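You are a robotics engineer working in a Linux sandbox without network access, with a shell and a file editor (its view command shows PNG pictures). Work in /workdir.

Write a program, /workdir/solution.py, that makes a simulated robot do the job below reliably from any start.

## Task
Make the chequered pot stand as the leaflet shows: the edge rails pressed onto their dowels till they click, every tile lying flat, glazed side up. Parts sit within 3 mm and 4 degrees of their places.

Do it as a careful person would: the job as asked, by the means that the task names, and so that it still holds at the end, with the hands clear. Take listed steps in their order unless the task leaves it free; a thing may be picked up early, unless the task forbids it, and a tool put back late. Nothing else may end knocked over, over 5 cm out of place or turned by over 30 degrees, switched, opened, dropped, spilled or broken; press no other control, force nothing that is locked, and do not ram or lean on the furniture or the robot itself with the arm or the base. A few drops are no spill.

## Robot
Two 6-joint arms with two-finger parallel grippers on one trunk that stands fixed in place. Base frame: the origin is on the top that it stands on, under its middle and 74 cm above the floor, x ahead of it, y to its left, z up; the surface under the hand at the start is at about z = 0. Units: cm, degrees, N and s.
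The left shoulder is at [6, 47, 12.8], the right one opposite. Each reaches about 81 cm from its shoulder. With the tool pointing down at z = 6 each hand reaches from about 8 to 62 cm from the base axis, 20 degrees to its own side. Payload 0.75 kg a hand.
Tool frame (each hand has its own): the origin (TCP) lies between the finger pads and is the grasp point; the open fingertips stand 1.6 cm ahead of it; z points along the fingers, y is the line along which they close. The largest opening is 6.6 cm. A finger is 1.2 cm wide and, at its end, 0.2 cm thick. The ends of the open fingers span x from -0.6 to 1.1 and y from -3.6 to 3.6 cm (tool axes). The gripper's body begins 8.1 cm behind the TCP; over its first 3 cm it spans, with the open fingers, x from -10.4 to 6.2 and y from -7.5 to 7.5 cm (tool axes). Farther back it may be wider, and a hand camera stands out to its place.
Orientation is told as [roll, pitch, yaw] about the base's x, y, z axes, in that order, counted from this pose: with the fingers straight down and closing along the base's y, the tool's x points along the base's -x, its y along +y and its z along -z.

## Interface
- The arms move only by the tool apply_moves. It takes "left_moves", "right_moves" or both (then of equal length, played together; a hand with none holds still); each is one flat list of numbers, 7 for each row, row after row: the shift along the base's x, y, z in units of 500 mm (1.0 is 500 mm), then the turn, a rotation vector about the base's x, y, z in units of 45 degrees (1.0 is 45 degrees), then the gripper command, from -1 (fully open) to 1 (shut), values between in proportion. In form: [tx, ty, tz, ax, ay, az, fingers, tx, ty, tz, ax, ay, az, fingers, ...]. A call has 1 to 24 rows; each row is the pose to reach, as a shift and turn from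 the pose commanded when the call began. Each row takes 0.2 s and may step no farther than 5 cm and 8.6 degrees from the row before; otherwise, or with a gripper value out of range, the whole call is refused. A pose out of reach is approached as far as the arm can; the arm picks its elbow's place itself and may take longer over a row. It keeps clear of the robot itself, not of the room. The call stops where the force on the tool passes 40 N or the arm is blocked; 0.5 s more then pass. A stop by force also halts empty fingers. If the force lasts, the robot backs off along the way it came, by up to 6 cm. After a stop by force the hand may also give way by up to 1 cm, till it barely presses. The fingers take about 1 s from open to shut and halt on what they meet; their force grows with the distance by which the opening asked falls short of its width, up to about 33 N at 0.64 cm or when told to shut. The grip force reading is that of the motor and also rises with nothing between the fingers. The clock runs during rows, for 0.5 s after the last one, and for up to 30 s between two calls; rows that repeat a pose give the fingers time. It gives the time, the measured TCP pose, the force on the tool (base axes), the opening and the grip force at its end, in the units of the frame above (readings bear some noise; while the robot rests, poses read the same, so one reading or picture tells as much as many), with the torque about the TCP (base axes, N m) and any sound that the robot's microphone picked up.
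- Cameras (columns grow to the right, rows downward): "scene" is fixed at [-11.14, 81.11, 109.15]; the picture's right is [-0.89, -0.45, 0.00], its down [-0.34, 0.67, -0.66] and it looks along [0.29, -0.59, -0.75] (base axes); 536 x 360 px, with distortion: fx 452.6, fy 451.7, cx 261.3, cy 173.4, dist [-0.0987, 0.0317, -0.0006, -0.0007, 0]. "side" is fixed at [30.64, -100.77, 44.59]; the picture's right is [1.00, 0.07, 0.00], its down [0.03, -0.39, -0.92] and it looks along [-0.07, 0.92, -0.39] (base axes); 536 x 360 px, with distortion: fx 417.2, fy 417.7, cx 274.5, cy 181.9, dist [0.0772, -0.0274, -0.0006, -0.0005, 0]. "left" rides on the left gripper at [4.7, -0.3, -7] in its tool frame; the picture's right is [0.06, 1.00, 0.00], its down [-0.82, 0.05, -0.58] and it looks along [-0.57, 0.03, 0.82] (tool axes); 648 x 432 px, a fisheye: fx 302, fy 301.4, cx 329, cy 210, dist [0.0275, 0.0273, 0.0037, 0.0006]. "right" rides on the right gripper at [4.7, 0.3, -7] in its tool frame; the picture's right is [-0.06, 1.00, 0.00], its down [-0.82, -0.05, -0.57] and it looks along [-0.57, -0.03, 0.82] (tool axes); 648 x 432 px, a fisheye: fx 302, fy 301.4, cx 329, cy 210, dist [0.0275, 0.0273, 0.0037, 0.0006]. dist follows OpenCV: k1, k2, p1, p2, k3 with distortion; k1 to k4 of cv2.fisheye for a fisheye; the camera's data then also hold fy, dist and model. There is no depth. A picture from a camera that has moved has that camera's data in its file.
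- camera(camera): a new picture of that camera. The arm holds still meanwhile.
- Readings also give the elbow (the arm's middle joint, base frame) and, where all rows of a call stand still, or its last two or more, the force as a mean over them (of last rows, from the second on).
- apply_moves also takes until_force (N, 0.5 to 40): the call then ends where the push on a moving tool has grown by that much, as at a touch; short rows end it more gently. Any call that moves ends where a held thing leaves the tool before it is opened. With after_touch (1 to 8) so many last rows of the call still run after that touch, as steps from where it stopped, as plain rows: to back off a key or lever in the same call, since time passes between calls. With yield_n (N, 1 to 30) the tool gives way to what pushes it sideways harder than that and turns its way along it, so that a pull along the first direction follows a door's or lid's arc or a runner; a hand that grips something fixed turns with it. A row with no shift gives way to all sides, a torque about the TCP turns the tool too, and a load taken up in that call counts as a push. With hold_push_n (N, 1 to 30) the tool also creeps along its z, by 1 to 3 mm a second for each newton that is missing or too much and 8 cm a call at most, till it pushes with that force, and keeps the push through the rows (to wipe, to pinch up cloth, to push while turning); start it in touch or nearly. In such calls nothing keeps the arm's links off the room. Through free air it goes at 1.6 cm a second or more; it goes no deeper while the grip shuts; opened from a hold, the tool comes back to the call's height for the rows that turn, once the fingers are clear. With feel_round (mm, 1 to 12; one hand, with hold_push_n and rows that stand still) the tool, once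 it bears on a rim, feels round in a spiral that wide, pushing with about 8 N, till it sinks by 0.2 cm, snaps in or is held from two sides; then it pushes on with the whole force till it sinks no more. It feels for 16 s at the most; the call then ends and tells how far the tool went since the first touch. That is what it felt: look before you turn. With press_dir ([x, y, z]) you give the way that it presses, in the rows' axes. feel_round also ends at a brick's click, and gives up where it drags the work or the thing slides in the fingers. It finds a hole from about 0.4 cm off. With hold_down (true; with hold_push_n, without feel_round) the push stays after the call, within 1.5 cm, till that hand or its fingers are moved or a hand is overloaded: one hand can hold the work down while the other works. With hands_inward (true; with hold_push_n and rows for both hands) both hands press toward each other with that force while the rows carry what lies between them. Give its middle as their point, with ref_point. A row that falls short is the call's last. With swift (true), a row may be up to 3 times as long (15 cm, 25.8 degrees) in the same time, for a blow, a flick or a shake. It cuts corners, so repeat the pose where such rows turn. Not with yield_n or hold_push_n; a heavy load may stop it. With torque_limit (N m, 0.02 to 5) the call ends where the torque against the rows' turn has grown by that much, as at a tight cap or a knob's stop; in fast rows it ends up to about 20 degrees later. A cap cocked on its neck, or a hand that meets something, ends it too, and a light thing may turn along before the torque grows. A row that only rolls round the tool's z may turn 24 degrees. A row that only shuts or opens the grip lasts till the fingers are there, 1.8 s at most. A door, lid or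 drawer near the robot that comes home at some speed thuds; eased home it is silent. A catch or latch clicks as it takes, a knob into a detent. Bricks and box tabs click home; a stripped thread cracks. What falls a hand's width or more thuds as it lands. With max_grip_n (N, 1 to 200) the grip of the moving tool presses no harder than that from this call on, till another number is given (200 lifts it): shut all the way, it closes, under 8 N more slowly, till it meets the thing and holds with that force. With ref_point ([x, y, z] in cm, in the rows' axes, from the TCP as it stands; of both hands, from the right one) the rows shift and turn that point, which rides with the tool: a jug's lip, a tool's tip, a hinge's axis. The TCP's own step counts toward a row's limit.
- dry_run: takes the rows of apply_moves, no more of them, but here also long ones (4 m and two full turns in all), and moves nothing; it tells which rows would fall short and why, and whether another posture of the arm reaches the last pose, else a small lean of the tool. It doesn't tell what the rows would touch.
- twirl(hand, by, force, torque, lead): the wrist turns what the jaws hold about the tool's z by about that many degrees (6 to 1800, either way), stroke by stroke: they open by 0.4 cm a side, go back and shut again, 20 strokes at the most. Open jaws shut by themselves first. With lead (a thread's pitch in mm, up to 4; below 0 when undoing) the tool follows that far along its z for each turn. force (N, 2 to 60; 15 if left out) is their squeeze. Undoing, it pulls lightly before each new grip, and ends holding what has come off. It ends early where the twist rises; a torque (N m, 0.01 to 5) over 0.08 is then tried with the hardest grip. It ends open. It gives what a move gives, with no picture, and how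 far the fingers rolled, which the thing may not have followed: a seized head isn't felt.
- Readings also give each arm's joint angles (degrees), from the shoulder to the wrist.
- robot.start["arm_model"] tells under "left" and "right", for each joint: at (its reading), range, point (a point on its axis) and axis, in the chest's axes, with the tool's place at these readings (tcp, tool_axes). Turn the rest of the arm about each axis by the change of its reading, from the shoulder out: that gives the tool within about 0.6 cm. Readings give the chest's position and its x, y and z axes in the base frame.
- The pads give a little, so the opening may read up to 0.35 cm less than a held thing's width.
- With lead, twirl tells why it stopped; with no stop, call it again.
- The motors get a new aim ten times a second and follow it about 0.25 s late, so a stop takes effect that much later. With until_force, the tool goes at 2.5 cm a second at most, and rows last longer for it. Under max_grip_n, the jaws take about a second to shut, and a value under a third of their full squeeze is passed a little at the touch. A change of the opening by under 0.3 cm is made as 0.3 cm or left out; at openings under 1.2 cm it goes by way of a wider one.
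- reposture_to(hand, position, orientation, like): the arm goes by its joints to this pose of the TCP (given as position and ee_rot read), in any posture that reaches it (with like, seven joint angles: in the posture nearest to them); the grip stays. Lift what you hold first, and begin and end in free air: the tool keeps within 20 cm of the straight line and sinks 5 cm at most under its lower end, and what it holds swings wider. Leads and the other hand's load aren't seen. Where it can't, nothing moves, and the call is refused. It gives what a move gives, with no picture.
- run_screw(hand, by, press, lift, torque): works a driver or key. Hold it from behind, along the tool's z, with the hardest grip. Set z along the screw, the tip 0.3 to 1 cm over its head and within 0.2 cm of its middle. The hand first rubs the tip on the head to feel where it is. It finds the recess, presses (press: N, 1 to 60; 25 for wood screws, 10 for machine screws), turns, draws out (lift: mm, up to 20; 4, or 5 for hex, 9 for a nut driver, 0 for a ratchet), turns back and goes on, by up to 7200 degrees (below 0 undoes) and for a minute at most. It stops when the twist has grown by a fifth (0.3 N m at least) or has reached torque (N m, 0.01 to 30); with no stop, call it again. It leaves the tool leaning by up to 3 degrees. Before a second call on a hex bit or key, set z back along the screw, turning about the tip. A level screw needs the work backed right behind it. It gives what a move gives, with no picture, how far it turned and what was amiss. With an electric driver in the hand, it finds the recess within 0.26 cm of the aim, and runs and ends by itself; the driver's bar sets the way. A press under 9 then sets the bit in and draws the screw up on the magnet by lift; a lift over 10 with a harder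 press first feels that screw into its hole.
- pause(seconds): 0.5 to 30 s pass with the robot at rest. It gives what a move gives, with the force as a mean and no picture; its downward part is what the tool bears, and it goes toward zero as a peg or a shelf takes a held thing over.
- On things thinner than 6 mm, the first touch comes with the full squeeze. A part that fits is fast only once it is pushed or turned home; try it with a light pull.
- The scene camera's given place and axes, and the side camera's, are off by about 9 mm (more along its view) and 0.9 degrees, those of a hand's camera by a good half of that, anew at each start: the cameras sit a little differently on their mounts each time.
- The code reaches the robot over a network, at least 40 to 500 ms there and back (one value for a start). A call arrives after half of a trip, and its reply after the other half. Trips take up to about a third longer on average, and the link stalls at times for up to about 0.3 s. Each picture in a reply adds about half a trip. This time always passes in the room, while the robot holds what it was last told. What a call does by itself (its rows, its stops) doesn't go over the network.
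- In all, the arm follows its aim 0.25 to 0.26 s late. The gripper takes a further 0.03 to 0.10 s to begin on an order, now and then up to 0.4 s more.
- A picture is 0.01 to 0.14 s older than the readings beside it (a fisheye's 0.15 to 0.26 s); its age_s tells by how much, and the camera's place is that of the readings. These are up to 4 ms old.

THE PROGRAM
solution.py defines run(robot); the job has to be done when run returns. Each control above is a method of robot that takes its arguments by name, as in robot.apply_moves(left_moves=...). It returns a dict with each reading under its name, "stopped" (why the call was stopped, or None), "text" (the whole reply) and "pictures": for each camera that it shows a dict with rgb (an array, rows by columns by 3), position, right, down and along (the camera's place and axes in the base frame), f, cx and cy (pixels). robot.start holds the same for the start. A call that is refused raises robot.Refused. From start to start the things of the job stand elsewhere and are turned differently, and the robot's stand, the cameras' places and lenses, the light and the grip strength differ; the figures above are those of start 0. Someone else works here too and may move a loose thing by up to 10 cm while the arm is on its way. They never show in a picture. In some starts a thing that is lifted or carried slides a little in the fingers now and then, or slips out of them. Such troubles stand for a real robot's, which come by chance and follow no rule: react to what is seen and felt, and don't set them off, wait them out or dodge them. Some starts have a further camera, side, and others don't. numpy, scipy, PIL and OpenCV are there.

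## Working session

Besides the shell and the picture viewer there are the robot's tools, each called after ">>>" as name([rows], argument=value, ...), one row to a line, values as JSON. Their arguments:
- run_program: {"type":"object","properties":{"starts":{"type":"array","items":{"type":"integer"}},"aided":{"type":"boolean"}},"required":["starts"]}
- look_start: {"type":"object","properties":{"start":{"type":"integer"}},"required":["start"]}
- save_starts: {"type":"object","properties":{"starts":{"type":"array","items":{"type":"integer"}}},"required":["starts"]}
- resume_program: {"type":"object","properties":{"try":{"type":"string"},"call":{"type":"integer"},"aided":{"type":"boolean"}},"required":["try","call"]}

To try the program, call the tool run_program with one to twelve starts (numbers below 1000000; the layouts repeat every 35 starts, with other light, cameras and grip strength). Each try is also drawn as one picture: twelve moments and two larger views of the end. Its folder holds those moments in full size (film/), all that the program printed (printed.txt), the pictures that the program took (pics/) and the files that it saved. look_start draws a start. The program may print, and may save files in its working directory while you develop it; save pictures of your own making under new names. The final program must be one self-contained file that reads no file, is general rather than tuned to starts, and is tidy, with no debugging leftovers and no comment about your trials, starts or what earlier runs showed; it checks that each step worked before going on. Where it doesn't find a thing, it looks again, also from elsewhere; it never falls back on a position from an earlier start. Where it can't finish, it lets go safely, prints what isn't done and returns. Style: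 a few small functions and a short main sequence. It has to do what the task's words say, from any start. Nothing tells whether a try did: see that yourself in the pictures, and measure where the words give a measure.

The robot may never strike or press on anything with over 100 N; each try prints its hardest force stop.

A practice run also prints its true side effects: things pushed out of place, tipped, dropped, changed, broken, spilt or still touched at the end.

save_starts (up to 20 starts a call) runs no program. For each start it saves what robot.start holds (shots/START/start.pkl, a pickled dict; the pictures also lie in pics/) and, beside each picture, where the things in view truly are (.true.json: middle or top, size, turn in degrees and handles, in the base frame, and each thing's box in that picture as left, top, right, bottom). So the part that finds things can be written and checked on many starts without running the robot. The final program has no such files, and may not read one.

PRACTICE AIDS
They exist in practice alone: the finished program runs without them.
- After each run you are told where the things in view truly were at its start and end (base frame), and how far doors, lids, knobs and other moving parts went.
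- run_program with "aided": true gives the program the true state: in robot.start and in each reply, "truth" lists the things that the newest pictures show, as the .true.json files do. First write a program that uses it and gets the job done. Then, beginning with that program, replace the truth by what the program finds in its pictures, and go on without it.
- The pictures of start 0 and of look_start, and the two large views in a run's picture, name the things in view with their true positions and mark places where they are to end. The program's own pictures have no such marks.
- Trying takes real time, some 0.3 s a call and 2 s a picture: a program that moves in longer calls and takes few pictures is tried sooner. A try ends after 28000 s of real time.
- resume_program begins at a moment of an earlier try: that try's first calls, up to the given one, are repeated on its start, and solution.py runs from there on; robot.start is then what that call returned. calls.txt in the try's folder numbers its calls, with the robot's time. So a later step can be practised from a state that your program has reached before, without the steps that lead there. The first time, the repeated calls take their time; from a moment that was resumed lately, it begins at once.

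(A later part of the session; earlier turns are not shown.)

View /workdir/v/a.png

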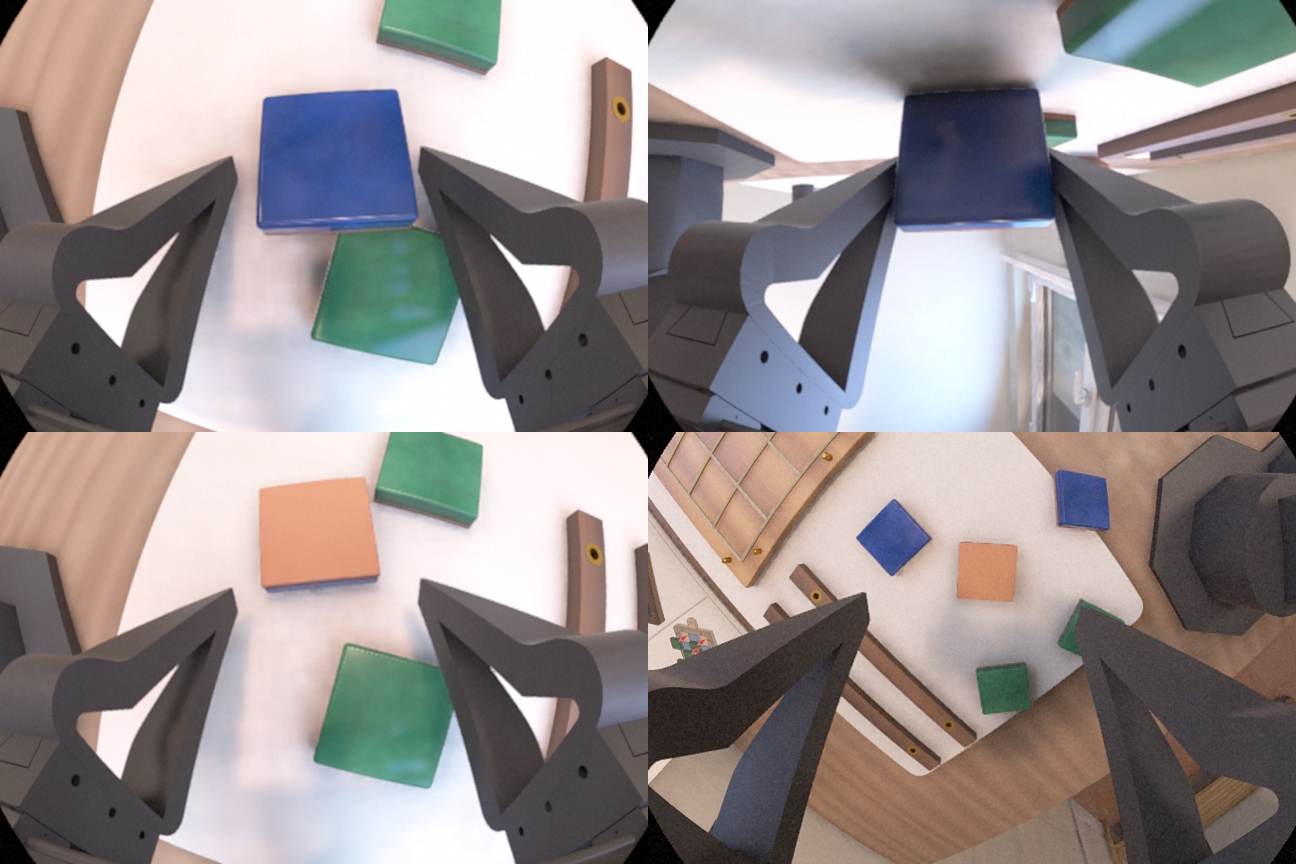

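```bash
cd /workdir && ls && wc -l src/*.py && cat mk.sh && cat src/a_geometry.py src/b_vision.py
```

```text
__pycache__
ba.py
ba2.py
ba3.py
ba4.py
ba5.py
dow.py
ed.py
exp
fitboard.py
fitfinger.py
hid.py
hid2.py
jd.py
jd2.py
leaf.py
mk.sh
off.py
out.txt
pics
recs.pkl
recs2.pkl
recs3.pkl
recs4.pkl
recs5.pkl
runs
sh.py
shots
solution.py
src
src_023
st.py
st59.pkl
start0
straight.py
t1.py
t2.py
t3.py
tools.py
v
vis0.py
vis1.py
vt.py
  103 src/a_geometry.py
  136 src/b2_find.py
  277 src/b_vision.py
  159 src/c_arm.py
  279 src/d_scene.py
  248 src/e_pick.py
  208 src/f_fit.py
  125 src/g_main.py
 1535 total
#!/bin/bash
# mk.sh [extra files]: build solution.py
cd /workdir; cat src/{a_geometry,b_vision,b2_find,c_arm,d_scene,e_pick,f_fit,g_main}.py "$@" > solution.py; python3 -m py_compile solution.py && wc -l solution.py
import itertools

import cv2
import numpy as np
from scipy.optimize import least_squares, linear_sum_assignment
from scipy.spatial.transform import Rotation

# ---------------------------------------------------------------- poses (4 x 4, cm)


def pose(position=(0, 0, 0), rotation=np.eye(3)):
    T = np.eye(4)
    T[:3, :3], T[:3, 3] = rotation, position
    return T


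def shift(x=0.0, y=0.0, z=0.0):
    return pose((x, y, z))


def turn(axis, degrees):
    c, s = np.cos(np.radians(degrees)), np.sin(np.radians(degrees))
    i, j = {"x": (1, 2), "y": (2, 0), "z": (0, 1)}[axis]
    T = np.eye(4)
    T[i, i], T[i, j], T[j, i], T[j, j] = c, -s, s, c
    return T


def inv(T):
    return pose(-T[:3, :3].T @ T[:3, 3], T[:3, :3].T)


def apply(T, points):
    return np.asarray(points) @ T[:3, :3].T + T[:3, 3]


def from_vector(x):
    """Pose from a shift (cm) and a rotation vector (degrees)."""
    return pose(x[:3], Rotation.from_rotvec(x[3:], degrees=True).as_matrix())


def to_vector(T):
    return np.r_[T[:3, 3], Rotation.from_matrix(T[:3, :3]).as_rotvec(degrees=True)]


def difference(A, B):
    """Shift and turn from B to A, in the base's axes."""
    return to_vector(pose(A[:3, 3] - B[:3, 3], A[:3, :3] @ B[:3, :3].T))


def distance(A, B):
    """How far two poses are apart as seen from above."""
    return np.linalg.norm(A[:2, 3] - B[:2, 3])


def angle(A, B):
    return np.linalg.norm(difference(A, B)[3:])


def heading(T):
    return np.degrees(np.arctan2(T[1, 0], T[0, 0]))


def tilt(T):
    return np.degrees(np.arccos(np.clip(T[2, 2], -1, 1)))


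def level(x, y, z, yaw=0.0):
    return shift(x, y, z) @ turn("z", yaw)


def corners(size, centre=(0, 0, 0)):
    signs = [(x, y, z) for x in (-.5, .5) for y in (-.5, .5) for z in (-.5, .5)]
    return np.array(signs) * size + centre


# ---------------------------------------------------------------- arm kinematics

DOWN = turn("y", 180)
SHOULDER = np.array([6, 47, 12.8])
ELBOW_OFFSET, LINK, HAND = 6.0, 30.0, 20.0
JOINT_RANGE = np.array([(-175, 175), (-104, 70), (24, 178), (-175, 175), (14, 126), (-175, 175)])   # as it is used


def forward(side, q):
    """Tool pose for six joint angles; side is 1 for the left arm and -1 for the right."""
    return (pose(SHOULDER * (1, side, 1)) @ turn("z", -side * q[0]) @ turn("y", q[1])
            @ shift(ELBOW_OFFSET, 0, LINK) @ turn("y", q[2]) @ shift(z=LINK)
            @ turn("z", -side * q[3]) @ turn("y", q[4]) @ turn("z", -side * q[5]) @ shift(z=HAND))


def joints(side, T):
    """Joint angles, elbow up, for a tool pose; the arm is straight if that is out of reach."""
    wrist = T[:3, 3] - HAND * T[:3, 2] - SHOULDER * (1, side, 1)
    upper, kink = np.hypot(ELBOW_OFFSET, LINK), np.arctan2(ELBOW_OFFSET, LINK)
    bend = np.arccos(np.clip((wrist @ wrist - upper**2 - LINK**2) / (2 * upper * LINK), -1, 1))
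    slope = np.arctan2(np.hypot(*wrist[:2]), wrist[2])
    slope -= np.arctan2(LINK * np.sin(bend), upper + LINK * np.cos(bend))
    waist, shoulder, elbow = np.degrees([np.arctan2(wrist[1], wrist[0]), slope - kink, bend + kink])
    M = (turn("z", waist) @ turn("y", shoulder + elbow)).T @ T
    roll, pitch, spin = np.degrees([np.arctan2(M[1, 2], M[0, 2]), np.arccos(np.clip(M[2, 2], -1, 1)),
                                    np.arctan2(M[2, 1], -M[2, 0])])
    return np.array([-side * waist, shoulder, elbow, -side * roll, pitch, -side * spin])


# ---------------------------------------------------------------- the kit (cm, each part about its middle)

TILE = (4.8, 4.8, 1.2)
SIZE = {"blue": TILE, "green": TILE, "clay": TILE, "long": (24.8, 1.8, 1.1), "short": (15.9, 1.8, 1.1)}
NAME = {"blue": "blue tile", "green": "green tile", "clay": "upturned tile", "long": "long rail", "short": "short rail"}
HOLE = {"long": 9.05, "short": 5.55}        # from a rail's middle to its holes
BOARD = (19.6, 24.8, 1.6)                   # its frame lies on its top, the handle towards -y
PITCH, RIB = 5.2, ((-.14, 0), (.14, 0), (-.14, .39), (.14, .39), (0, .5))
MAT = 1.2


def is_tile(kind):
    return SIZE[kind] == TILE


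class Part:
    def __init__(self, kind, place):
        self.kind, self.pose, self.size = kind, place, np.array(SIZE[kind])


def leaflet_places():
    """Where each part belongs on the board, in the leaflet's order."""
    places = [Part("long", level(x, 0, .55, 90)) for x in (8.9, -8.9)]
    places += [Part("short", level(0, y, .55)) for y in (11.5, -11.5)]
    for kind, parity in (("blue", 1), ("green", 0)):
        places += [Part(kind, level((i - 1) * PITCH, (j - 1.5) * PITCH, .6))
                   for i in range(3) for j in range(4) if (i + j) % 2 == parity]
    return places


# ---------------------------------------------------------------- edges that a camera should see

TINTS = {"wood": (1, 0, -1, 0), "rib": (-2.2, 2.3, -.1, 0), "blue": (-.25, -.75, 1, 0), "green": (-.75, 1, -.25, 0),
         "clay": (1.5, -2.25, .75, 0), "dark": (0, 0, 0, -.25), "rail": (0, -.8, .8, -.25), "brass": (0, 1, -1, .08)}
FACE = {"blue": .1, "green": .05, "clay": .135}     # the least tint of a tile's upper face


def tint(rgb, name):
    """A number that is greater on the named material than round it: a weighted sum of hue and brightness."""
    total = rgb.sum(-1) + 30
    return rgb @ np.float32(TINTS[name][:3]) / total + TINTS[name][3] * np.log(total)


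class Edges:
    """Points on edges, with the edges' directions and the tint on their inner side."""

    def __init__(self, points=np.zeros((0, 3)), ways=np.zeros((0, 3)), names=()):
        self.points, self.ways = points, ways
        self.names = np.broadcast_to(np.array(names, "U5"), len(points))

    def __len__(self):
        return len(self.points)

    def __getitem__(self, keep):
        return Edges(self.points[keep], self.ways[keep], self.names[keep])

    def __add__(self, other):
        return Edges(np.vstack([self.points, other.points]), np.vstack([self.ways, other.ways]),
                     np.r_[self.names, other.names])

    def moved(self, T):
        return Edges(apply(T, self.points), self.ways @ T[:3, :3].T, self.names)


def line(a, b, step, name, margin=.2):
    length = np.linalg.norm(b - a)
    count = max(int((length - 2 * margin) / step + .5), 0)
    t = margin + (np.arange(count) + .5) * (length - 2 * margin) / max(count, 1)
    return Edges(a + np.outer(t, b - a) / length, np.tile((b - a) / length, (count, 1)), name)


def circle(centre, radius, count, name):
    a = np.arange(count) * 2 * np.pi / count
    return Edges(centre + radius * np.c_[np.cos(a), np.sin(a), 0 * a], np.c_[-np.sin(a), np.cos(a), 0 * a], name)


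def outline(vertices, eye, step, name, shortest=1.5):
    """The long edges in the silhouette of a convex solid that is seen from above."""
    flat = (vertices[:, :2] - eye[:2]) / np.maximum(eye[2] - vertices[:, 2:], .1)
    hull = vertices[cv2.convexHull(flat.astype(np.float32), returnPoints=False)[:, 0]]
    return sum((line(a, b, step, name) for a, b in zip(hull, np.roll(hull, -1, 0))
                if np.linalg.norm(b - a) > shortest), Edges())


def part_edges(kind, eye, step=.3):
    if is_tile(kind):
        low, high = (.45, .6) if kind == "clay" else (-.25, .52)    # how far its colour covers the sides
        return outline(corners(TILE[:2] + (high - low,), (0, 0, (high + low) / 2)), eye, step, kind)
    edges = outline(corners(SIZE[kind]), eye, step, "rail")
    for x in (-HOLE[kind], HOLE[kind]):
        edges += circle((x, 0, .55), .65, 20, "brass") + circle((x, 0, .55), .31, 8, "dark")
    return edges


def board_edges(fitted, eye):
    """Ribs and outline of the board, and the outlines of the parts that are fitted on it."""
    ribs = Edges()
    for x in (np.arange(4) - 1.5) * PITCH:
        ribs += outline(np.array([(x + a, y, z) for y in (-10.4, 10.4) for a, z in RIB]), eye, .6, "rib")
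    for y in (np.arange(5) - 2) * PITCH:
        ribs += outline(np.array([(x, y + a, z) for x in (-7.8, 7.8) for a, z in RIB]), eye, .6, "rib")
    sight = eye - ribs.points
    slant = abs(np.cross(sight, ribs.ways)[:, 2]) / sight[:, 2]
    rim = outline(corners(BOARD, (0, 0, -BOARD[2] / 2)), eye, .6, "wood")
    x, y, z = rim.points.T
    edges = ribs[(slant < .1) | ((slant < 1.6) & (ribs.points[:, 2] > .1))]
    edges += rim[(z > -.1) & ((abs(x) > 3.5) | (y > 0))]
    for part in fitted:
        own = part_edges(part.kind, apply(inv(part.pose), eye), .6)
        edges += own[own.points[:, 2] > .3].moved(part.pose)
    return edges


def behind(points, eye, parts):
    """Which points the parts hide from the eye."""
    hidden = np.zeros(len(points), bool)
    for part in parts:
        start, end = apply(inv(part.pose), eye), apply(inv(part.pose), points)
        span = np.where(abs(end - start) < 1e-9, 1e-9, end - start)
        half = part.size / 2 + (.08, .08, -.02)
        a, b = (-half - start) / span, (half - start) / span
        near, far = np.minimum(a, b).max(1), np.maximum(a, b).min(1)
        own = (abs(end) < part.size / 2 + .01).all(1) & (end[:, 2] > .3)
        hidden |= (near < far) & (near < 1) & (far > 0) & ~own
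    return hidden


# ---------------------------------------------------------------- pictures of the hand cameras

GAMMA = 1.6
FINGER = np.array([(1.735, 2.175, -3), (.83, .176, 1.55), (.83, -.012, 1.533), (-.133, -.019, 1.531),
                   (-1.953, .491, -3.4), (-2.7, .7, -5.4), (-3, .7, -7.5), (0, 9, -7.5), (2.9, 9, -3.8),
                   (2.6, .7, -3.9)])       # one finger's contour as the camera sees it, in the tool's frame


def finger(side, gap):
    return FINGER * (1, side, 1) + (0, side * gap / 2, 0)


def sample(image, pixels):
    flat = np.float32(pixels).reshape(len(pixels), -1, 2)
    values = cv2.remap(image, flat[..., 0], flat[..., 1], cv2.INTER_LINEAR, borderMode=cv2.BORDER_REPLICATE)
    return values.reshape(pixels.shape[:-1] + image.shape[2:])


class View:
    """A fisheye picture. Its pose is the one given with it until the arm corrects that."""

    def __init__(self, picture):
        self.image = np.float32(picture["rgb"])
        self.light = self.image**GAMMA
        u, _, v = np.linalg.svd(np.array([picture["right"], picture["down"], picture["along"]]).T)
        self.pose = pose(picture["position"], u @ v)
        self.focal = np.array([picture["f"], picture["fy"]])
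        self.centre = np.array([picture["cx"], picture["cy"]])
        self.lens = np.r_[np.array(picture["dist"])[::-1], 1]
        height, width = self.image.shape[:2]
        self.clear = np.zeros((height, width), np.uint8)
        cv2.circle(self.clear, (int(picture["cx"]), int(picture["cy"])), int(1.14 * picture["f"]), 1, -1)
        cv2.rectangle(self.clear, (0, 0), (width - 1, height - 1), 0, 9)

    def project(self, T, points):
        """Pixels of points that are given in the frame T."""
        p = apply(inv(self.pose) @ T, points)
        radius = np.hypot(p[..., 0], p[..., 1]) + 1e-9
        angle = np.arctan2(radius, p[..., 2])
        return p[..., :2] * (angle * np.polyval(self.lens, angle**2) / radius)[..., None] * self.focal + self.centre

    def mask_fingers(self, tool, gap):
        mask = np.zeros_like(self.clear)
        for side in (1, -1):
            contour = finger(side, gap)
            pixels = np.int32(self.project(tool, np.vstack(np.linspace(contour, np.roll(contour, -1, 0), 8, axis=1))))
            for piece in (pixels, pixels[:64], pixels[56:]):
                cv2.fillPoly(mask, [piece], 1)
        self.clear[cv2.dilate(mask, np.ones((9, 9))) > 0] = 0

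    def shows(self, T, points):
        pixels = np.clip(self.project(T, points), 0, np.array(self.clear.shape[::-1]) - 1).astype(int)
        return self.clear[pixels[..., 1], pixels[..., 0]] > 0

    def tint_at(self, T, points, name):
        return np.median(tint(sample(self.image, self.project(T, points)[None]), name))

    def normals(self, T, edges):
        pixels = self.project(T, edges.points)
        along = self.project(T, edges.points + .02 * edges.ways) - pixels
        along /= np.linalg.norm(along, axis=1, keepdims=True) + 1e-12
        return pixels, along, np.c_[-along[:, 1], along[:, 0]]

    def find_edges(self, T, edges, reach):
        """For each edge point the likeliest edge in the picture within reach, and how sure that is."""
        pixels, along, out = self.normals(T, edges)
        steps = np.arange(-reach - 4, reach + 4.1, .5)
        grid = (pixels[:, None, None] + steps[:, None, None] * out[:, None, None]
                + np.arange(-3, 4, 1.5)[:, None] * along[:, None, None])
        light = cv2.GaussianBlur(sample(self.light, grid).mean(2), (5, 1), 1.2)
        slope, steps = np.linalg.norm(light[:, 10:-6] - light[:, 6:-10], axis=2), steps[8:-8]
        colour = np.zeros(light.shape[:2], np.float32)
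        for name in set(edges.names):
            colour[edges.names == name] = tint(light[edges.names == name]**(1 / GAMMA), name)
        drop = colour[:, 3:-13] - colour[:, 13:-3]
        shade = np.log(light**(1 / GAMMA) + 10)     # beside a rail there may be shadow, so any change counts
        change = .13 * np.linalg.norm(shade[:, 3:-13] - shade[:, 13:-3], axis=2)
        drop = np.maximum(drop, change * (edges.names == "rail")[:, None])
        peak = np.zeros_like(slope, bool)
        peak[:, 1:-1] = (slope[:, 1:-1] >= slope[:, :-2]) & (slope[:, 1:-1] > slope[:, 2:])
        sure = peak * np.clip((drop - .02) / .06, 0, 1)
        score = peak * np.clip(drop, 0, .25) * np.sqrt(slope) * (1 - .5 * (steps / reach)**2)
        rows, best = np.arange(len(edges)), np.clip(score.argmax(1), 1, len(steps) - 2)
        a, b, c = (slope[rows, best + k] for k in (-1, 0, 1))
        offset = steps[best] + .25 * np.clip((a - c) / np.minimum(a - 2 * b + c, -1e-6), -1, 1)
        return pixels + offset[:, None] * out, out, sure[rows, best]

    def fit(self, model, start, spread, reaches=(12, 7, 4, 3), expected=None):
        """Move a model from start onto its edges in the picture, within a spread (cm, degrees) of the
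        expected pose. model(T) gives the edges in sight. Returns the pose and the share of edges found."""
        T, expected = start, start if expected is None else expected
        stiffness = 1 / np.array(spread, float)**2
        for reach in reaches:
            edges = model(T)
            if len(edges) < 10:
                return start, 0.0
            found, out, sure = self.find_edges(T, edges, reach)
            scale = max(.7, (reach - 1.5) / 2.2)

            def misfit(T):
                return ((self.project(T, edges.points) - found) * out).sum(1)

            for _ in range(4):
                r = misfit(T)
                J = np.stack([(misfit(T @ from_vector(e * 1e-3)) - r) * 1e3 for e in np.eye(6)], 1)
                w = sure / (1 + (r / scale)**2)**2 / (2 * scale)**2
                pull = J.T @ (w * r) + stiffness * to_vector(inv(expected) @ T)
                T = T @ from_vector(-np.linalg.solve(J.T @ (J * w[:, None]) + np.diag(stiffness), pull))
        return T, self.share(T, edges)

    def share(self, T, edges):
        """The share of these edges that the picture shows where they should be."""
        if len(edges) < 3:
            return 0.0
        found, _, sure = self.find_edges(T, edges, 3)
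        return float(np.mean(np.minimum(2 * sure, 1) * (np.linalg.norm(found - self.project(T, edges.points), axis=1) < 1.4)))

    def in_sight(self, edges_from, others=()):
        """A model for fit: edges_from(eye) without what the fingers or other parts hide."""
        def model(T):
            eye = self.pose[:3, 3]
            edges = edges_from(apply(inv(T), eye))
            return edges[self.shows(T, edges.points) & ~behind(apply(T, edges.points), eye, others)]
        return model

    def plan_view(self, middle, half, z, cell=.2):
        """The picture laid on a level square; also which cells it shows, and their places."""
        steps = np.arange(-half, half, cell)
        grid = np.stack(np.broadcast_arrays(middle[0] + steps[:, None], middle[1] + steps, z), -1)
        seen = self.shows(np.eye(4), grid) & (np.linalg.norm(grid - self.pose[:3, 3], axis=2) < 2.4 * (self.pose[2, 3] - z))
        return sample(cv2.GaussianBlur(self.image, (0, 0), .8), self.project(np.eye(4), grid)), seen, grid


def camera_mount(view, tool, gap):
    """The camera's true place on the gripper, from where it sees the fingers."""
    edges = Edges()
    for side in (1, -1):
        F = finger(side, gap)
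        for a, b, step in ((0, 1, .28), (2, 3, .1), (3, 4, .3)):
            edges += line(*F[[a, b][::side]], step, "dark", .25)
    out = view.normals(tool, edges)[2][::2]
    dark = np.clip(tint(cv2.GaussianBlur(view.image, (0, 0), 2), "dark"), -1.5, -1.3)
    steps = np.arange(-1.54, 1.55, .14)
    shifts = np.stack(np.meshgrid(steps, steps, steps), -1).reshape(-1, 1, 3)
    pixels = view.project(tool, edges.points[::2] + shifts)
    best = shifts[(sample(dark, pixels - 4 * out) - sample(dark, pixels + 4 * out)).mean(1).argmax(), 0]
    seen, share = view.fit(lambda T: edges, tool @ pose(best), (.5, .5, .5, .35, .35, .35), (8, 4, 3), tool)
    return inv(seen) @ view.pose, share
```

```bash
cd /workdir && cat src/b2_find.py src/c_arm.py
```

```text
# ---------------------------------------------------------------- finding things anywhere in a picture

TABLE = ((-4, 60), (-62, 62))       # the part of the top that the arms can work on
SURE = .6                           # share of its edges that a thing has to show


def on_table(points):
    (x0, x1), (y0, y1) = TABLE
    return (points[..., 0] > x0) & (points[..., 0] < x1) & (points[..., 1] > y0) & (points[..., 1] < y1)


def peaks(score, grid, least, apart, most):
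    """Cells with the highest scores, no two of them close together."""
    score = np.where(on_table(grid), score, -np.inf)
    for _ in range(most):
        cell = np.unravel_index(score.argmax(), score.shape)
        if score[cell] < least:
            return
        yield cell
        score[np.linalg.norm(grid[..., :2] - grid[cell][:2], axis=2) < apart] = -np.inf


def slopes(image, seen, name, blur):
    """Which way a tint grows in a plan view, as vectors that are nearly of unit length at an edge."""
    values = cv2.GaussianBlur(tint(image, name), (0, 0), blur)
    slope = np.stack(np.gradient(values), -1) * cv2.erode(np.uint8(seen), np.ones((5, 5)))[..., None]
    return slope / (np.linalg.norm(slope, axis=2, keepdims=True) + .012 / blur)


def tile_guesses(view, kind, middle, half, z):
    image, seen, grid = view.plan_view(middle, half, z, .25)
    coloured = np.float32(seen & (tint(image, kind) > FACE[kind]))
    slope = slopes(image, seen, kind, 1.2) @ (1, 1j)
    for cell in peaks(cv2.GaussianBlur(coloured, (0, 0), 5), grid, .6, 4.2, 12):
        near = np.linalg.norm(grid - grid[cell], axis=2) < 3.8
        yield level(*grid[cell], np.degrees(np.angle((slope[near]**4).sum())) / 4)


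def outline_guesses(view, edges, z, middle, half, yaws, most, cell=.3):
    """Level poses at which a flat pattern of edges matches the picture best."""
    rim = int(np.linalg.norm(edges.points[:, :2], axis=1).max() / cell) + 2
    image, seen, grid = view.plan_view(middle, half + rim * cell, z, cell)
    slope = {name: np.moveaxis(slopes(image, seen, name, 1.1), 2, 0).copy() for name in set(edges.names)}
    size, scores = len(grid) - 2 * rim, []
    for yaw in yaws:
        turned, score = edges.moved(turn("z", yaw)), np.zeros((size, size), np.float32)
        for (i, j), way, name in zip(np.round(turned.points[:, :2] / cell).astype(int) + rim,
                                     np.float32(turned.ways), turned.names):
            across, along = slope[name][:, i:i + size, j:j + size]
            score += way[0] * along - way[1] * across
        scores.append(score / len(edges))
    scores, grid = np.array(scores), grid[rim:-rim, rim:-rim]
    return [level(*grid[c], yaws[scores[(slice(None),) + c].argmax()]) for c in peaks(scores.max(0), grid, .25, 2.5, most)]


def rail_guesses(view, kind, middle, half, z):
    edges = part_edges(kind, np.array([0, 0, 1e3]), .3)
    sides = abs(edges.points[:, 1]) > .85
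    pattern = edges[sides][::4] + edges[~sides & (edges.names == "rail")]
    return [T @ shift(z=-.25) for T in outline_guesses(view, pattern + edges[edges.names == "brass"][::3],
                                                       z + .3, middle, half, np.arange(0, 180, 3), 8)]


def rings(view, kind, T):
    """For each of a rail's holes that is in sight, whether there is brass round it."""
    found = []
    for x in (-HOLE[kind], HOLE[kind]):
        ring = circle((x, 0, .55), .48, 10, "brass").points
        beside = np.array([(x + dx, y, .55) for dx in (-1.5, -1.1, 1.1, 1.5) for y in (-.3, .3)])
        ring, beside = ring[view.shows(T, ring)], beside[view.shows(T, beside)]
        if len(ring) > 5 and len(beside) > 1:
            found.append(view.tint_at(T, ring, "brass") - view.tint_at(T, beside, "brass") > .035)
    return found


def shows_face(view, kind, T):
    """Whether a tile's outline is filled with its colour."""
    face = np.array(list(itertools.product((-1.7, -.6, .6, 1.7), (-1.7, -.6, .6, 1.7), (.6,))))
    coloured = tint(sample(view.image, view.project(T, face)), kind) > FACE[kind]
    return (coloured & view.shows(T, face)).sum() > .3 * view.shows(T, face).sum()


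def measure(view, part, spread, others=(), start=None):
    """The part's pose by its edges near where it is thought to be, and how well they bear that out."""
    model = view.in_sight(lambda eye: part_edges(part.kind, eye), others)
    T, share = view.fit(model, part.pose if start is None else start, spread, (14, 9, 6, 4, 3), part.pose)
    if is_tile(part.kind):
        return T, share * min(1, len(model(T)) / 40) * shows_face(view, part.kind, T)
    return T, share * any(rings(view, part.kind, T))


def measure_loose(view, part, others=()):
    """Like measure, for a part that may lie anyhow: a tile's outline leaves its slant in some doubt."""
    if not is_tile(part.kind):
        return measure(view, part, (2, 2, .8, 2, 2, 5), others)
    spread = (2, 2, 1, 15, 15, 20)
    best = measure(view, part, spread, others)
    if .4 < best[1] < .93:
        flat = Part(part.kind, level(*best[0][:3, 3], heading(best[0])))
        slants = [turn(axis, angle) for axis in "xy" for angle in (-20, 20)]
        best = max([best] + [measure(view, flat, spread, others, flat.pose @ S) for S in slants], key=lambda fit: fit[1])
    return best


def find_parts(view, kind, middle, half, z=MAT + .5):
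    guesses = (tile_guesses if is_tile(kind) else rail_guesses)(view, kind, middle, half, z)
    found = [measure_loose(view, Part(kind, guess)) for guess in guesses]
    least = .8 if kind == "clay" else SURE      # the wood comes close to its colour
    return [Part(kind, T) for T, share in found if share > least and -1.5 < T[2, 3] < 7 and tilt(T) < 45]


def measure_board(view, start, fitted, spread, others=(), reaches=(12, 7, 4, 3)):
    def model(T):
        placed = [Part(part.kind, T @ part.pose) for part in fitted]
        return view.in_sight(lambda eye: board_edges(fitted, eye), placed + list(others))(T)
    T, share = view.fit(model, start, spread, reaches)
    return T, share * min(1, len(model(T)) / 50)


def find_board(view, middle, half, fitted=(), others=(), yaws=np.arange(0, 180, 3)):
    """The board's pose, up to a half turn, and how well the picture bears it out."""
    rim = outline(corners(BOARD, (0, 0, -BOARD[2] / 2)), np.array([0, 0, 1e3]), 1.5, "wood")
    best = None, 0.0
    for guess in (guess for z in (0, -1.2, 1.2)
                  for guess in outline_guesses(view, rim, MAT + BOARD[2] + z, middle, half, yaws, 2)):
        eye = apply(inv(guess), view.pose[:3, 3])
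        away = -.7 * eye[:2] / eye[2]
        for dx, dy in ((0, 0), (1, 1), (1, 0), (0, 1), (-1, -1)):
            start = guess @ shift(*(away * (dx, dy)))
            best = max(best, measure_board(view, start, fitted, (2, 2, 1.5, 4, 4, 4), others, (16, 12, 7, 4, 3)),
                       key=lambda result: result[1])
            if best[1] > .7:
                return best
    return best


# ---------------------------------------------------------------- an arm with its camera

OPEN = 6.6
LIFT = np.arange(6) == 1                            # the shoulder, which is far softer than the other joints
SHOULDER_PLAY = 2.2                                 # degrees of its command that friction swallows at a reversal
BIAS_RANGE = ((-2, -1.5, -5, -5, -6, -5), (2, 2.6, 5, 5, 4, 5))     # degrees; beyond that something is in the way
RUN_UP = np.array([.5, 2.8, 1.2, 1, -1.5, -1])      # degrees, more than each joint's dead band


class Trouble(Exception):
    """A step didn't work."""


class Arm:
    def __init__(self, robot, name):
        self.robot, self.name, self.side = robot, name, 1 if name == "left" else -1
        self.reply = robot.start
        self.aim = self.read()          # the pose last commanded
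        self.bias = 1.0 * LIFT          # command less reading, for each joint
        self.error = np.zeros(9)        # true less read: six joint angles and a shift
        self.gap = OPEN                 # the opening last commanded
        self.held = None                # the part in the fingers, in the tool's frame
        self.origin = None              # where that part was taken
        self.shunned = []               # poses at which it has been stopped or has missed a part
        self.clicks = 0                 # snaps heard, less the pops of rails coming off
        view = View(robot.start["pictures"][name])
        self.given_mount = inv(self.aim) @ view.pose
        self.mount, self.mount_share = camera_mount(view, self.aim, self.opening())

    def value(self, key):
        return np.array(self.reply[f"{self.name}_{key}"], float)

    def opening(self):
        return float(self.value("opening"))

    def read(self):
        rotation = Rotation.from_euler("xyz", self.value("ee_rot"), degrees=True).as_matrix()
        return pose(self.value("position"), rotation) @ DOWN

    def correct(self, read, error=None):
        error = self.error if error is None else error
        return pose(error[6:]) @ forward(self.side, joints(self.side, read) + error[:6])

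    def tool(self):
        return self.correct(self.read())

    def joints_for(self, tool):
        return joints(self.side, pose(-self.error[6:]) @ tool) - self.error[:6]

    def call(self, control, **arguments):
        try:
            reply = control(**arguments)
        except self.robot.Refused as refusal:
            raise Trouble(refusal)
        heard = str(reply.get("heard"))
        self.clicks += heard.count("snap") - heard.count("pop")
        return reply

    def look(self):
        view = View(self.call(self.robot.camera, camera=self.name)["pictures"][self.name])
        view.read = view.pose @ inv(self.given_mount)
        view.tool = self.correct(view.read)
        view.pose = view.tool @ self.mount
        view.mask_fingers(view.tool, self.opening() + (.1 if self.held else 0))
        return view

    def move(self, aim, control, **arguments):
        self.reply, self.aim = self.call(control, **arguments), aim
        halt = self.reply["stopped"] or next((key for key in self.reply if "out of reach" in key), None)
        if halt:
            self.aim = self.read()
            self.shunned.append(self.tool())
            raise Trouble(halt)

    def play(self, poses):
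        """Command the poses one after another."""
        fingers = 1 - 2 * self.gap / OPEN
        for first in range(0, len(poses), 24):
            chunk = poses[first:first + 24]
            rows = [np.r_[difference(T, self.aim) / (50, 50, 50, 45, 45, 45), fingers] for T in chunk]
            self.move(chunk[-1], self.robot.apply_moves, **{self.name + "_moves": np.ravel(rows).tolist()})

    def unbend(self, tool):
        """Go to a pose by the joints, which also brings back an elbow that is stretched past straight."""
        orientation = Rotation.from_matrix((tool @ DOWN)[:3, :3]).as_euler("xyz", degrees=True)
        self.move(tool, self.robot.reposture_to, hand=self.name, position=tool[:3, 3].tolist(),
                  orientation=orientation.tolist(), like=np.insert(joints(self.side, tool), 2, 0).tolist())

    def angles(self):
        return joints(self.side, self.read())

    def drive(self, *stages, speed=1.5):
        """Command one set of joint angles after another, at so many cm a row."""
        q, poses = joints(self.side, self.aim), []
        for goal in stages:
            step = difference(forward(self.side, goal), forward(self.side, q))
            rows = int(max(np.linalg.norm(step[:3]) / speed, np.linalg.norm(step[3:]) / 7.5)) + 1
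            poses += [forward(self.side, between) for between in np.linspace(q, goal, rows + 1)[1:]]
            q = goal
        self.play(poses)

    def travel(self, *tools, speed=3.5):
        """Go through these poses, to within a centimetre or two."""
        stages = [self.joints_for(tool) + self.bias * ~LIFT for tool in tools]
        self.drive(*stages, stages[-1], speed=speed)
        miss = self.joints_for(tools[-1]) - self.angles()
        if abs(miss).max() > 12:
            raise Trouble(f"the {self.name} arm didn't get where it was sent")
        self.bias = np.clip(self.bias + .8 * miss * ~LIFT, *BIAS_RANGE)

    def glide(self, tool, gain=.6):
        """Come down on a pose nearby, always in the same way so that friction repeats. Learns from the miss."""
        goal = self.joints_for(tool)
        stages = [goal + self.bias - RUN_UP * left for left in (1, 1, .7, .4, .2, .07, 0, 0)]
        if self.tool()[2, 3] < tool[2, 3] + .7:
            stages[:0] = [joints(self.side, self.aim) - LIFT * RUN_UP] * 2
        self.drive(stages[0], *stages)
        self.bias = np.clip(self.bias + gain * (goal - self.angles()), *BIAS_RANGE)
        return difference(tool, self.tool())

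    def settle(self, tool, tolerance, tries=5):
        """Glide until the tool is that near to its goal."""
        for _ in range(tries):
            miss = self.glide(tool)
            if np.hypot(*miss[:2]) < tolerance and abs(miss[2]) < 1.5 * tolerance and abs(miss[3:]).max() < 7 * tolerance:
                return True
        return False

    def lever(self, tool):
        """How far the tool sinks for each degree of the shoulder."""
        return np.radians(np.hypot(*(tool[:2, 3] - SHOULDER[:2] * (1, self.side))))

    def raised(self, tool, height):
        """The pose from which the shoulder alone lowers the tool to this one."""
        return self.correct(forward(self.side, self.joints_for(tool) - LIFT * height / self.lever(tool)))

    def push(self, tool, wind=0.0):
        """Command a pose without a run-up; wind is by how many degrees more the shoulder is to bear down."""
        q = self.joints_for(tool) + self.bias + LIFT * wind
        self.drive(q, q, speed=1)

    def rise(self, height):
        """Lift by the shoulder alone, which hardly sways the tool."""
        q, lever = joints(self.side, self.aim), self.lever(self.tool())
        goal = self.angles()[1] - height / lever
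        q[1] = goal + self.bias[1] - SHOULDER_PLAY
        for _ in range(3):
            self.drive(q, q, speed=2)
            short = self.angles()[1] - goal
            if height < 0 or short * lever < height / 3:
                return
            q[1] -= short

    def fingers(self, gap):
        self.gap = gap
        self.play([self.aim])
        return self.opening()
```

```bash
cd /workdir && cat src/d_scene.py
```

```text
# ---------------------------------------------------------------- what is known of the table

BODY = np.vstack([corners((16.6, y, 3), (-2.1, 0, -9.6)) for y in (15, 5)])                 # in the tool's frame
JAWS = np.vstack([corners((2, 7.8, 0), (0, 0, 1.6)), corners((4, 11.6, 0), (0, 0, -2))])    # when they are open
PLINTH = (9.8, 6.1)                                     # radius and height of an arm's base
CARRY = 10.0                                            # height at which the tool crosses the table
SURVEY = ((14, 4, 0), (26, 16, 90), (30, 28, 90), (42, 24, 90), (46, 16, 90))       # x, y and yaw of views
SEARCH = ((38, 2, 90), (38, 20, 45), (42, 36, 45), (26, 42, 0), (18, 26, 45), (16, 10, 45))
ERROR_SPREAD = (1.2, .5, .5, 3, 1.3, 2.5, .6, .6, .6)   # how far readings err: six joints and a shift


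class Scene:
    def __init__(self, robot):
        self.arms = [Arm(robot, "right"), Arm(robot, "left")]
        self.active = None      # the arm that isn't parked
        self.begun = False      # whether any part has been taken yet
        self.board = None
        self.leaflet = None     # frame at the foot of the leaflet, which leans back behind the board
        self.loose = []         # parts that lie about
        self.fitted = []        # parts in their places, in the board's frame
        self.unchecked = []     # tiles among them that are to be looked at once more

    def open_places(self):
        return [place for place in leaflet_places()
                if all(distance(part.pose, place.pose) > 2 for part in self.fitted)]

    def rails(self):
        return [part for part in self.fitted if not is_tile(part.kind)]

    def clicks(self):
        return sum(arm.clicks for arm in self.arms)

    def others(self, part=None):
        fitted = [Part(other.kind, self.board @ other.pose) for other in self.fitted if other is not part]
        return fitted + [other for other in self.loose if other is not part]

    def on_board(self, part):
        return (abs(apply(inv(self.board), part.pose[:3, 3])[:2]) < np.array(BOARD[:2]) / 2 + 1).all()

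    def leaflet_room(self, points):
        if self.leaflet is None:
            return np.inf
        x, y, z = apply(inv(self.leaflet), points).T
        return np.maximum(.57 * z - x, abs(y) - 23).min()

    def note(self, part, eye):
        """Enter a part that was seen from eye, unless it is known already or only printed on the leaflet."""
        sight = part.pose[:3, 3] - eye

        def same(other):
            aside = np.linalg.norm(np.cross(other.pose[:3, 3] - eye, sight)) / np.linalg.norm(sight)
            near = distance(part.pose, other.pose) < 2.6
            return near and other in self.loose or other.kind == part.kind and aside < (1.5 if is_tile(part.kind) else 2.2)

        if not any(same(other) for other in self.others()) and self.leaflet_room(part.pose[None, :3, 3]) > 1:
            self.loose.append(part)

    def lying(self, kind):
        return [part for part in self.loose if part.kind == kind]

    def lacks(self, kind):
        return len(self.lying(kind)) < sum(place.kind == kind for place in self.open_places())


def margins(scene, arm, tool):
    """For a tool pose: the joint angles, how near they come to their ends, and the room round gripper and load."""
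    q = arm.joints_for(tool)
    body, jaws = apply(tool, BODY), apply(tool, JAWS)
    points = np.vstack([body, apply(tool @ arm.held.pose, corners(arm.held.size))]) if arm.held else body
    x, y, z = np.vstack([points, jaws]).T
    out = np.hypot(x - SHOULDER[0], abs(y) - SHOULDER[1])
    plinth = np.linalg.norm(np.maximum(np.c_[out, z] - PLINTH, 0), axis=1) - 1.5
    mast = np.hypot(x - 1.2 + .36 * z, y) - 5
    room = min(body[:, 2].min() - 3, scene.leaflet_room(points), plinth.min(), out.min() - 5, mast.min())
    return q, np.minimum(q - JOINT_RANGE[:, 0], JOINT_RANGE[:, 1] - q).min(), room


def strain(scene, arm, tool, spin=0.0):
    """How awkward a tool pose is for the arm, whose last joint should be near spin; infinite if it can't be had."""
    q, margin, room = margins(scene, arm, tool)
    if margin < 6 or room < -.5:
        return np.inf
    excess = np.array([(60 - q[2]) / 12, (abs(q[3]) - 20) / 25, (45 - q[4]) / 12, (22 - margin) / 10, 3 - room])
    shunned = sum(np.linalg.norm((tool - T)[:3, 3]) < 5 and angle(tool, T) < 7 for T in arm.shunned)
    return float((np.maximum(excess, 0)**2).sum()) + ((q[5] - spin) / 150)**2 + 8 * shunned + 30 * (room < .5)


def sweep(arm, start, end, speed, bow, early):
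    """Tool poses from start to end on a line that is bowed towards the arm's easiest spot.
    The tool turns about the vertical the way that the wrist allows, early or late."""
    step = arm.joints_for(end) - arm.joints_for(start)
    yaw = heading(end @ turn("z", 90)) - heading(start @ turn("z", 90))
    yaw += 360 * round((arm.side * (step[5] - step[0]) - yaw) / 360)
    tip = difference(turn("z", -yaw) @ end, start)[3:]
    t = np.linspace(0, 1, 41)
    inward = np.r_[(28, 22 * arm.side) - (start + end)[:2, 3] / 2, 0]
    line = start[:3, 3] + np.outer(t, (end - start)[:3, 3]) + np.outer(bow * np.sin(np.pi * t), inward)
    turned = t + early * t * (1 - t)
    rows = np.maximum(np.linalg.norm(np.diff(line, axis=0), axis=1) / speed / .9,
                      np.diff(turned) * (abs(yaw) + np.linalg.norm(tip)) / 6.5)
    rows = np.r_[0, np.cumsum(rows + 1e-9)]
    marks = np.linspace(0, rows[-1], int(rows[-1]) + 2)
    marks = np.r_[marks[1] / 3, marks[1:-1], rows[-1] - marks[1] / 3, rows[-1]]
    return [pose(p, (turn("z", a * yaw) @ from_vector(np.r_[0, 0, 0, a * tip]) @ start)[:3, :3])
            for *p, a in zip(*(np.interp(marks, rows, values) for values in (*line.T, turned)))]


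def route(scene, arm, start, end, speed):
    """The straightest sweep that keeps the arm within its range and clear of things."""
    best, most = None, -np.inf
    for bow in (0, .3, .6, 1):
        for early in (0, -.9, .9):
            tools = sweep(arm, start, end, speed, bow, early)
            spare = [min(margin / 3 - 1.5, room - 1.5) for _, margin, room in (margins(scene, arm, T) for T in tools)]
            if min(spare) >= min(spare[0], spare[-1], .5) - .5:
                return tools
            if min(spare) > most:
                best, most = tools, min(spare)
    return best


def go(scene, arm, tool, speed=3.5):
    """Travel to a tool pose above everything on the table, with the other arm out of the way."""
    if scene.active not in (None, arm):
        park(scene, scene.active)
    scene.active = arm
    here, stops = arm.tool(), []
    if distance(tool, here) > 1.5 or angle(tool, here) > 12:
        start, end = (shift(z=max(CARRY - T[2, 3], 0)) @ T for T in (here, tool))
        stops = [start] + route(scene, arm, start, end, speed)
    arm.travel(*stops, tool, speed=speed)


def park(scene, arm):
    scene.active, rest = None, shift(27, 42 * arm.side, 22) @ DOWN
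    if arm.value("joint angles")[3] < 20 and arm.tool()[2, 3] > 15:
        arm.unbend(rest)
    go(scene, arm, rest)
    scene.active = None


def view_from(scene, arm, x, y, yaw, height=20, lean=15):
    """A picture from above a point, or from as near to it as the arm comes with ease."""
    for back in np.arange(0, 1, .05):
        spot = (1 - back) * np.array([x, y]) + back * np.array([25, 25 * arm.side])
        tool = level(*spot, height, yaw * arm.side) @ DOWN @ turn("y", lean)
        if strain(scene, arm, tool) < 4:
            go(scene, arm, tool)
            return arm.look()
    raise Trouble(f"the {arm.name} arm can't look there")


# ---------------------------------------------------------------- the board and the arms' errors

def handle_side(view, board):
    """The board's pose, turned so that its handle lies towards -y; None if the picture leaves that open."""
    handle = np.array([(x, -y, -.4) for x in (-1.3, 1.3) for y in (13.3, 14, 14.7)])
    woods = []
    for T in (board, board @ turn("z", 180)):
        seen = handle[view.shows(T, handle)]
        beside = np.vstack([handle + (4, 0, 0), handle - (4, 0, 0)])
        beside = beside[view.shows(T, beside)]
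        if len(seen) < 3 or len(beside) < 3:
            woods.append(0.0)
        else:
            woods.append(view.tint_at(T, seen, "wood") - view.tint_at(T, beside, "wood"))
    return (board if woods[0] > woods[1] else board @ turn("z", 180)) if max(woods) > .04 else None


def in_fingers(arm, view):
    return [Part(arm.held.kind, view.tool @ arm.held.pose)] if arm.held else []


def keep_board(scene, seen):
    scene.board = level(*seen[:2, 3], MAT + BOARD[2], heading(seen))
    return seen


def locate_board(scene, arm):
    """Look for the board from one place after another."""
    near = [] if scene.board is None else [scene.board[:2, 3]]
    for x, y in near + [(36, 0), (36, -12), (36, 12), (26, 0), (36, -24), (36, 24)]:
        view = view_from(scene, arm, x, y, 90, 20, 20)
        yaws = np.arange(0, 180, 3) if scene.board is None else heading(scene.board) + np.arange(-60, 61, 3)
        board, share = find_board(view, (x, y), 25, scene.fitted, in_fingers(arm, view), yaws)
        if share > SURE and scene.board is None:
            board = handle_side(view, board)
        if share > SURE and board is not None:
            return keep_board(scene, board)
    raise Trouble("the board isn't to be seen")


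def see_board(scene, arm, view, hiding=()):
    """The board's pose as this picture shows it near where it was; None if it doesn't."""
    hiding = in_fingers(arm, view) + scene.loose + list(hiding)
    seen, share = measure_board(view, scene.board, scene.fitted, (1, 1, .3, .8, .8, 2), hiding)
    if share < .7:
        starts = [scene.board @ shift(x, y) for x in (-.6, 0, .6) for y in (-.6, 0, .6) if x or y]
        fits = [measure_board(view, start, scene.fitted, (1, 1, .3, .8, .8, 2), hiding) for start in starts]
        seen, share = max([(seen, share)] + fits, key=lambda fit: fit[1])
    return keep_board(scene, seen) if share > .55 else None


def fit_errors(scene, sights):
    """Fit the errors of both arms' readings, and the board's place, to sights of the board.
    A sight is (arm, tool pose as read, board in the tool's frame). Returns the misfit."""
    def errors(x):
        return dict(zip(scene.arms, x[3:].reshape(2, 9)))

    def misfit(x):
        board, error = level(x[0], x[1], MAT + BOARD[2], x[2]), errors(x)
        tools = [arm.correct(read, error[arm]) for arm, read, _ in sights]
        seen = [difference(tool @ sight[2], board) / np.repeat((.07, .25), 3) for tool, sight in zip(tools, sights)]
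        strayed = [(tool - sight[1])[:3, 3] / .8 for tool, sight in zip(tools, sights)]
        return np.r_[np.ravel(seen), np.ravel(strayed), x[3:] / np.tile(ERROR_SPREAD, 2)]

    fit = least_squares(misfit, np.r_[scene.board[:2, 3], heading(scene.board), np.zeros(18)], loss="soft_l1")
    scene.board = level(*fit.x[:2], MAT + BOARD[2], fit.x[2])
    for arm, error in errors(fit.x).items():
        arm.error = error
    return np.sqrt(np.mean(fit.fun[:6 * len(sights)]**2))


def calibrate(scene):
    """Let both arms look at the board from several sides until their views agree."""
    for arm in scene.arms:
        park(scene, arm)
    for _ in range(3):
        locate_board(scene, scene.arms[0])
        sights = []
        for arm in scene.arms:
            for dx, dy, height, yaw, lean in ((0, 5, 18, 90, 20), (1, 4, 10, 90, 22), (-3, 5, 12, 45, 15), (-5, 6, 13, 0, 10)):
                x, y = scene.board[:2, 3]
                view = view_from(scene, arm, x + dx, y + dy * arm.side, yaw, height, lean)
                seen, share = find_board(view, (x, y), 5, yaws=heading(scene.board) + np.arange(-12, 13, 3))
                if share > .7:
                    sights.append((arm, view.read, inv(view.tool) @ seen))
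                    misfit = fit_errors(scene, sights)
        if all(sum(sight[0] is arm for sight in sights) >= 3 for arm in scene.arms) and misfit < 2:
            scene.leaflet = shift(*scene.board[:2, 3] + (15.2, -2))
            return
    raise Trouble("the hand cameras' views of the board don't agree")


# ---------------------------------------------------------------- the loose parts

def look_round(scene, arm, spots):
    """Enter the loose parts that are seen from above these spots (x, y, yaw), the nearest sightings first."""
    kinds = sorted({place.kind for place in scene.open_places()})
    if scene.begun and (scene.lacks("blue") or scene.lacks("green")):
        kinds.append("clay")
    sightings = []
    for spot in spots:
        view = view_from(scene, arm, *spot)
        for kind in kinds:
            parts = find_parts(view, kind, view.pose[:2, 3], 32)
            if scene.begun:
                parts += find_parts(view, kind, scene.board[:2, 3], 13, scene.board[2, 3] + 1.3)
            sightings += [(part, view.pose[:3, 3]) for part in parts
                          if is_tile(kind) or sum(rings(view, kind, part.pose)) == 2]
    for part, eye in sorted(sightings, key=lambda sighting: np.linalg.norm(sighting[0].pose[:3, 3] - sighting[1])):
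        scene.note(part, eye)


def survey(scene):
    for arm in scene.arms[::-1]:
        look_round(scene, arm, [(x, y * arm.side, yaw) for x, y, yaw in SURVEY])


def search(scene, kind):
    """Look from one place after another until a loose part of the kind is known."""
    for spots in (SEARCH, SURVEY):
        for arm in sorted(scene.arms, key=lambda arm: arm is not scene.active):
            for x, y, yaw in spots:
                if scene.lying(kind):
                    return
                look_round(scene, arm, [(x, y * arm.side, yaw)])
```

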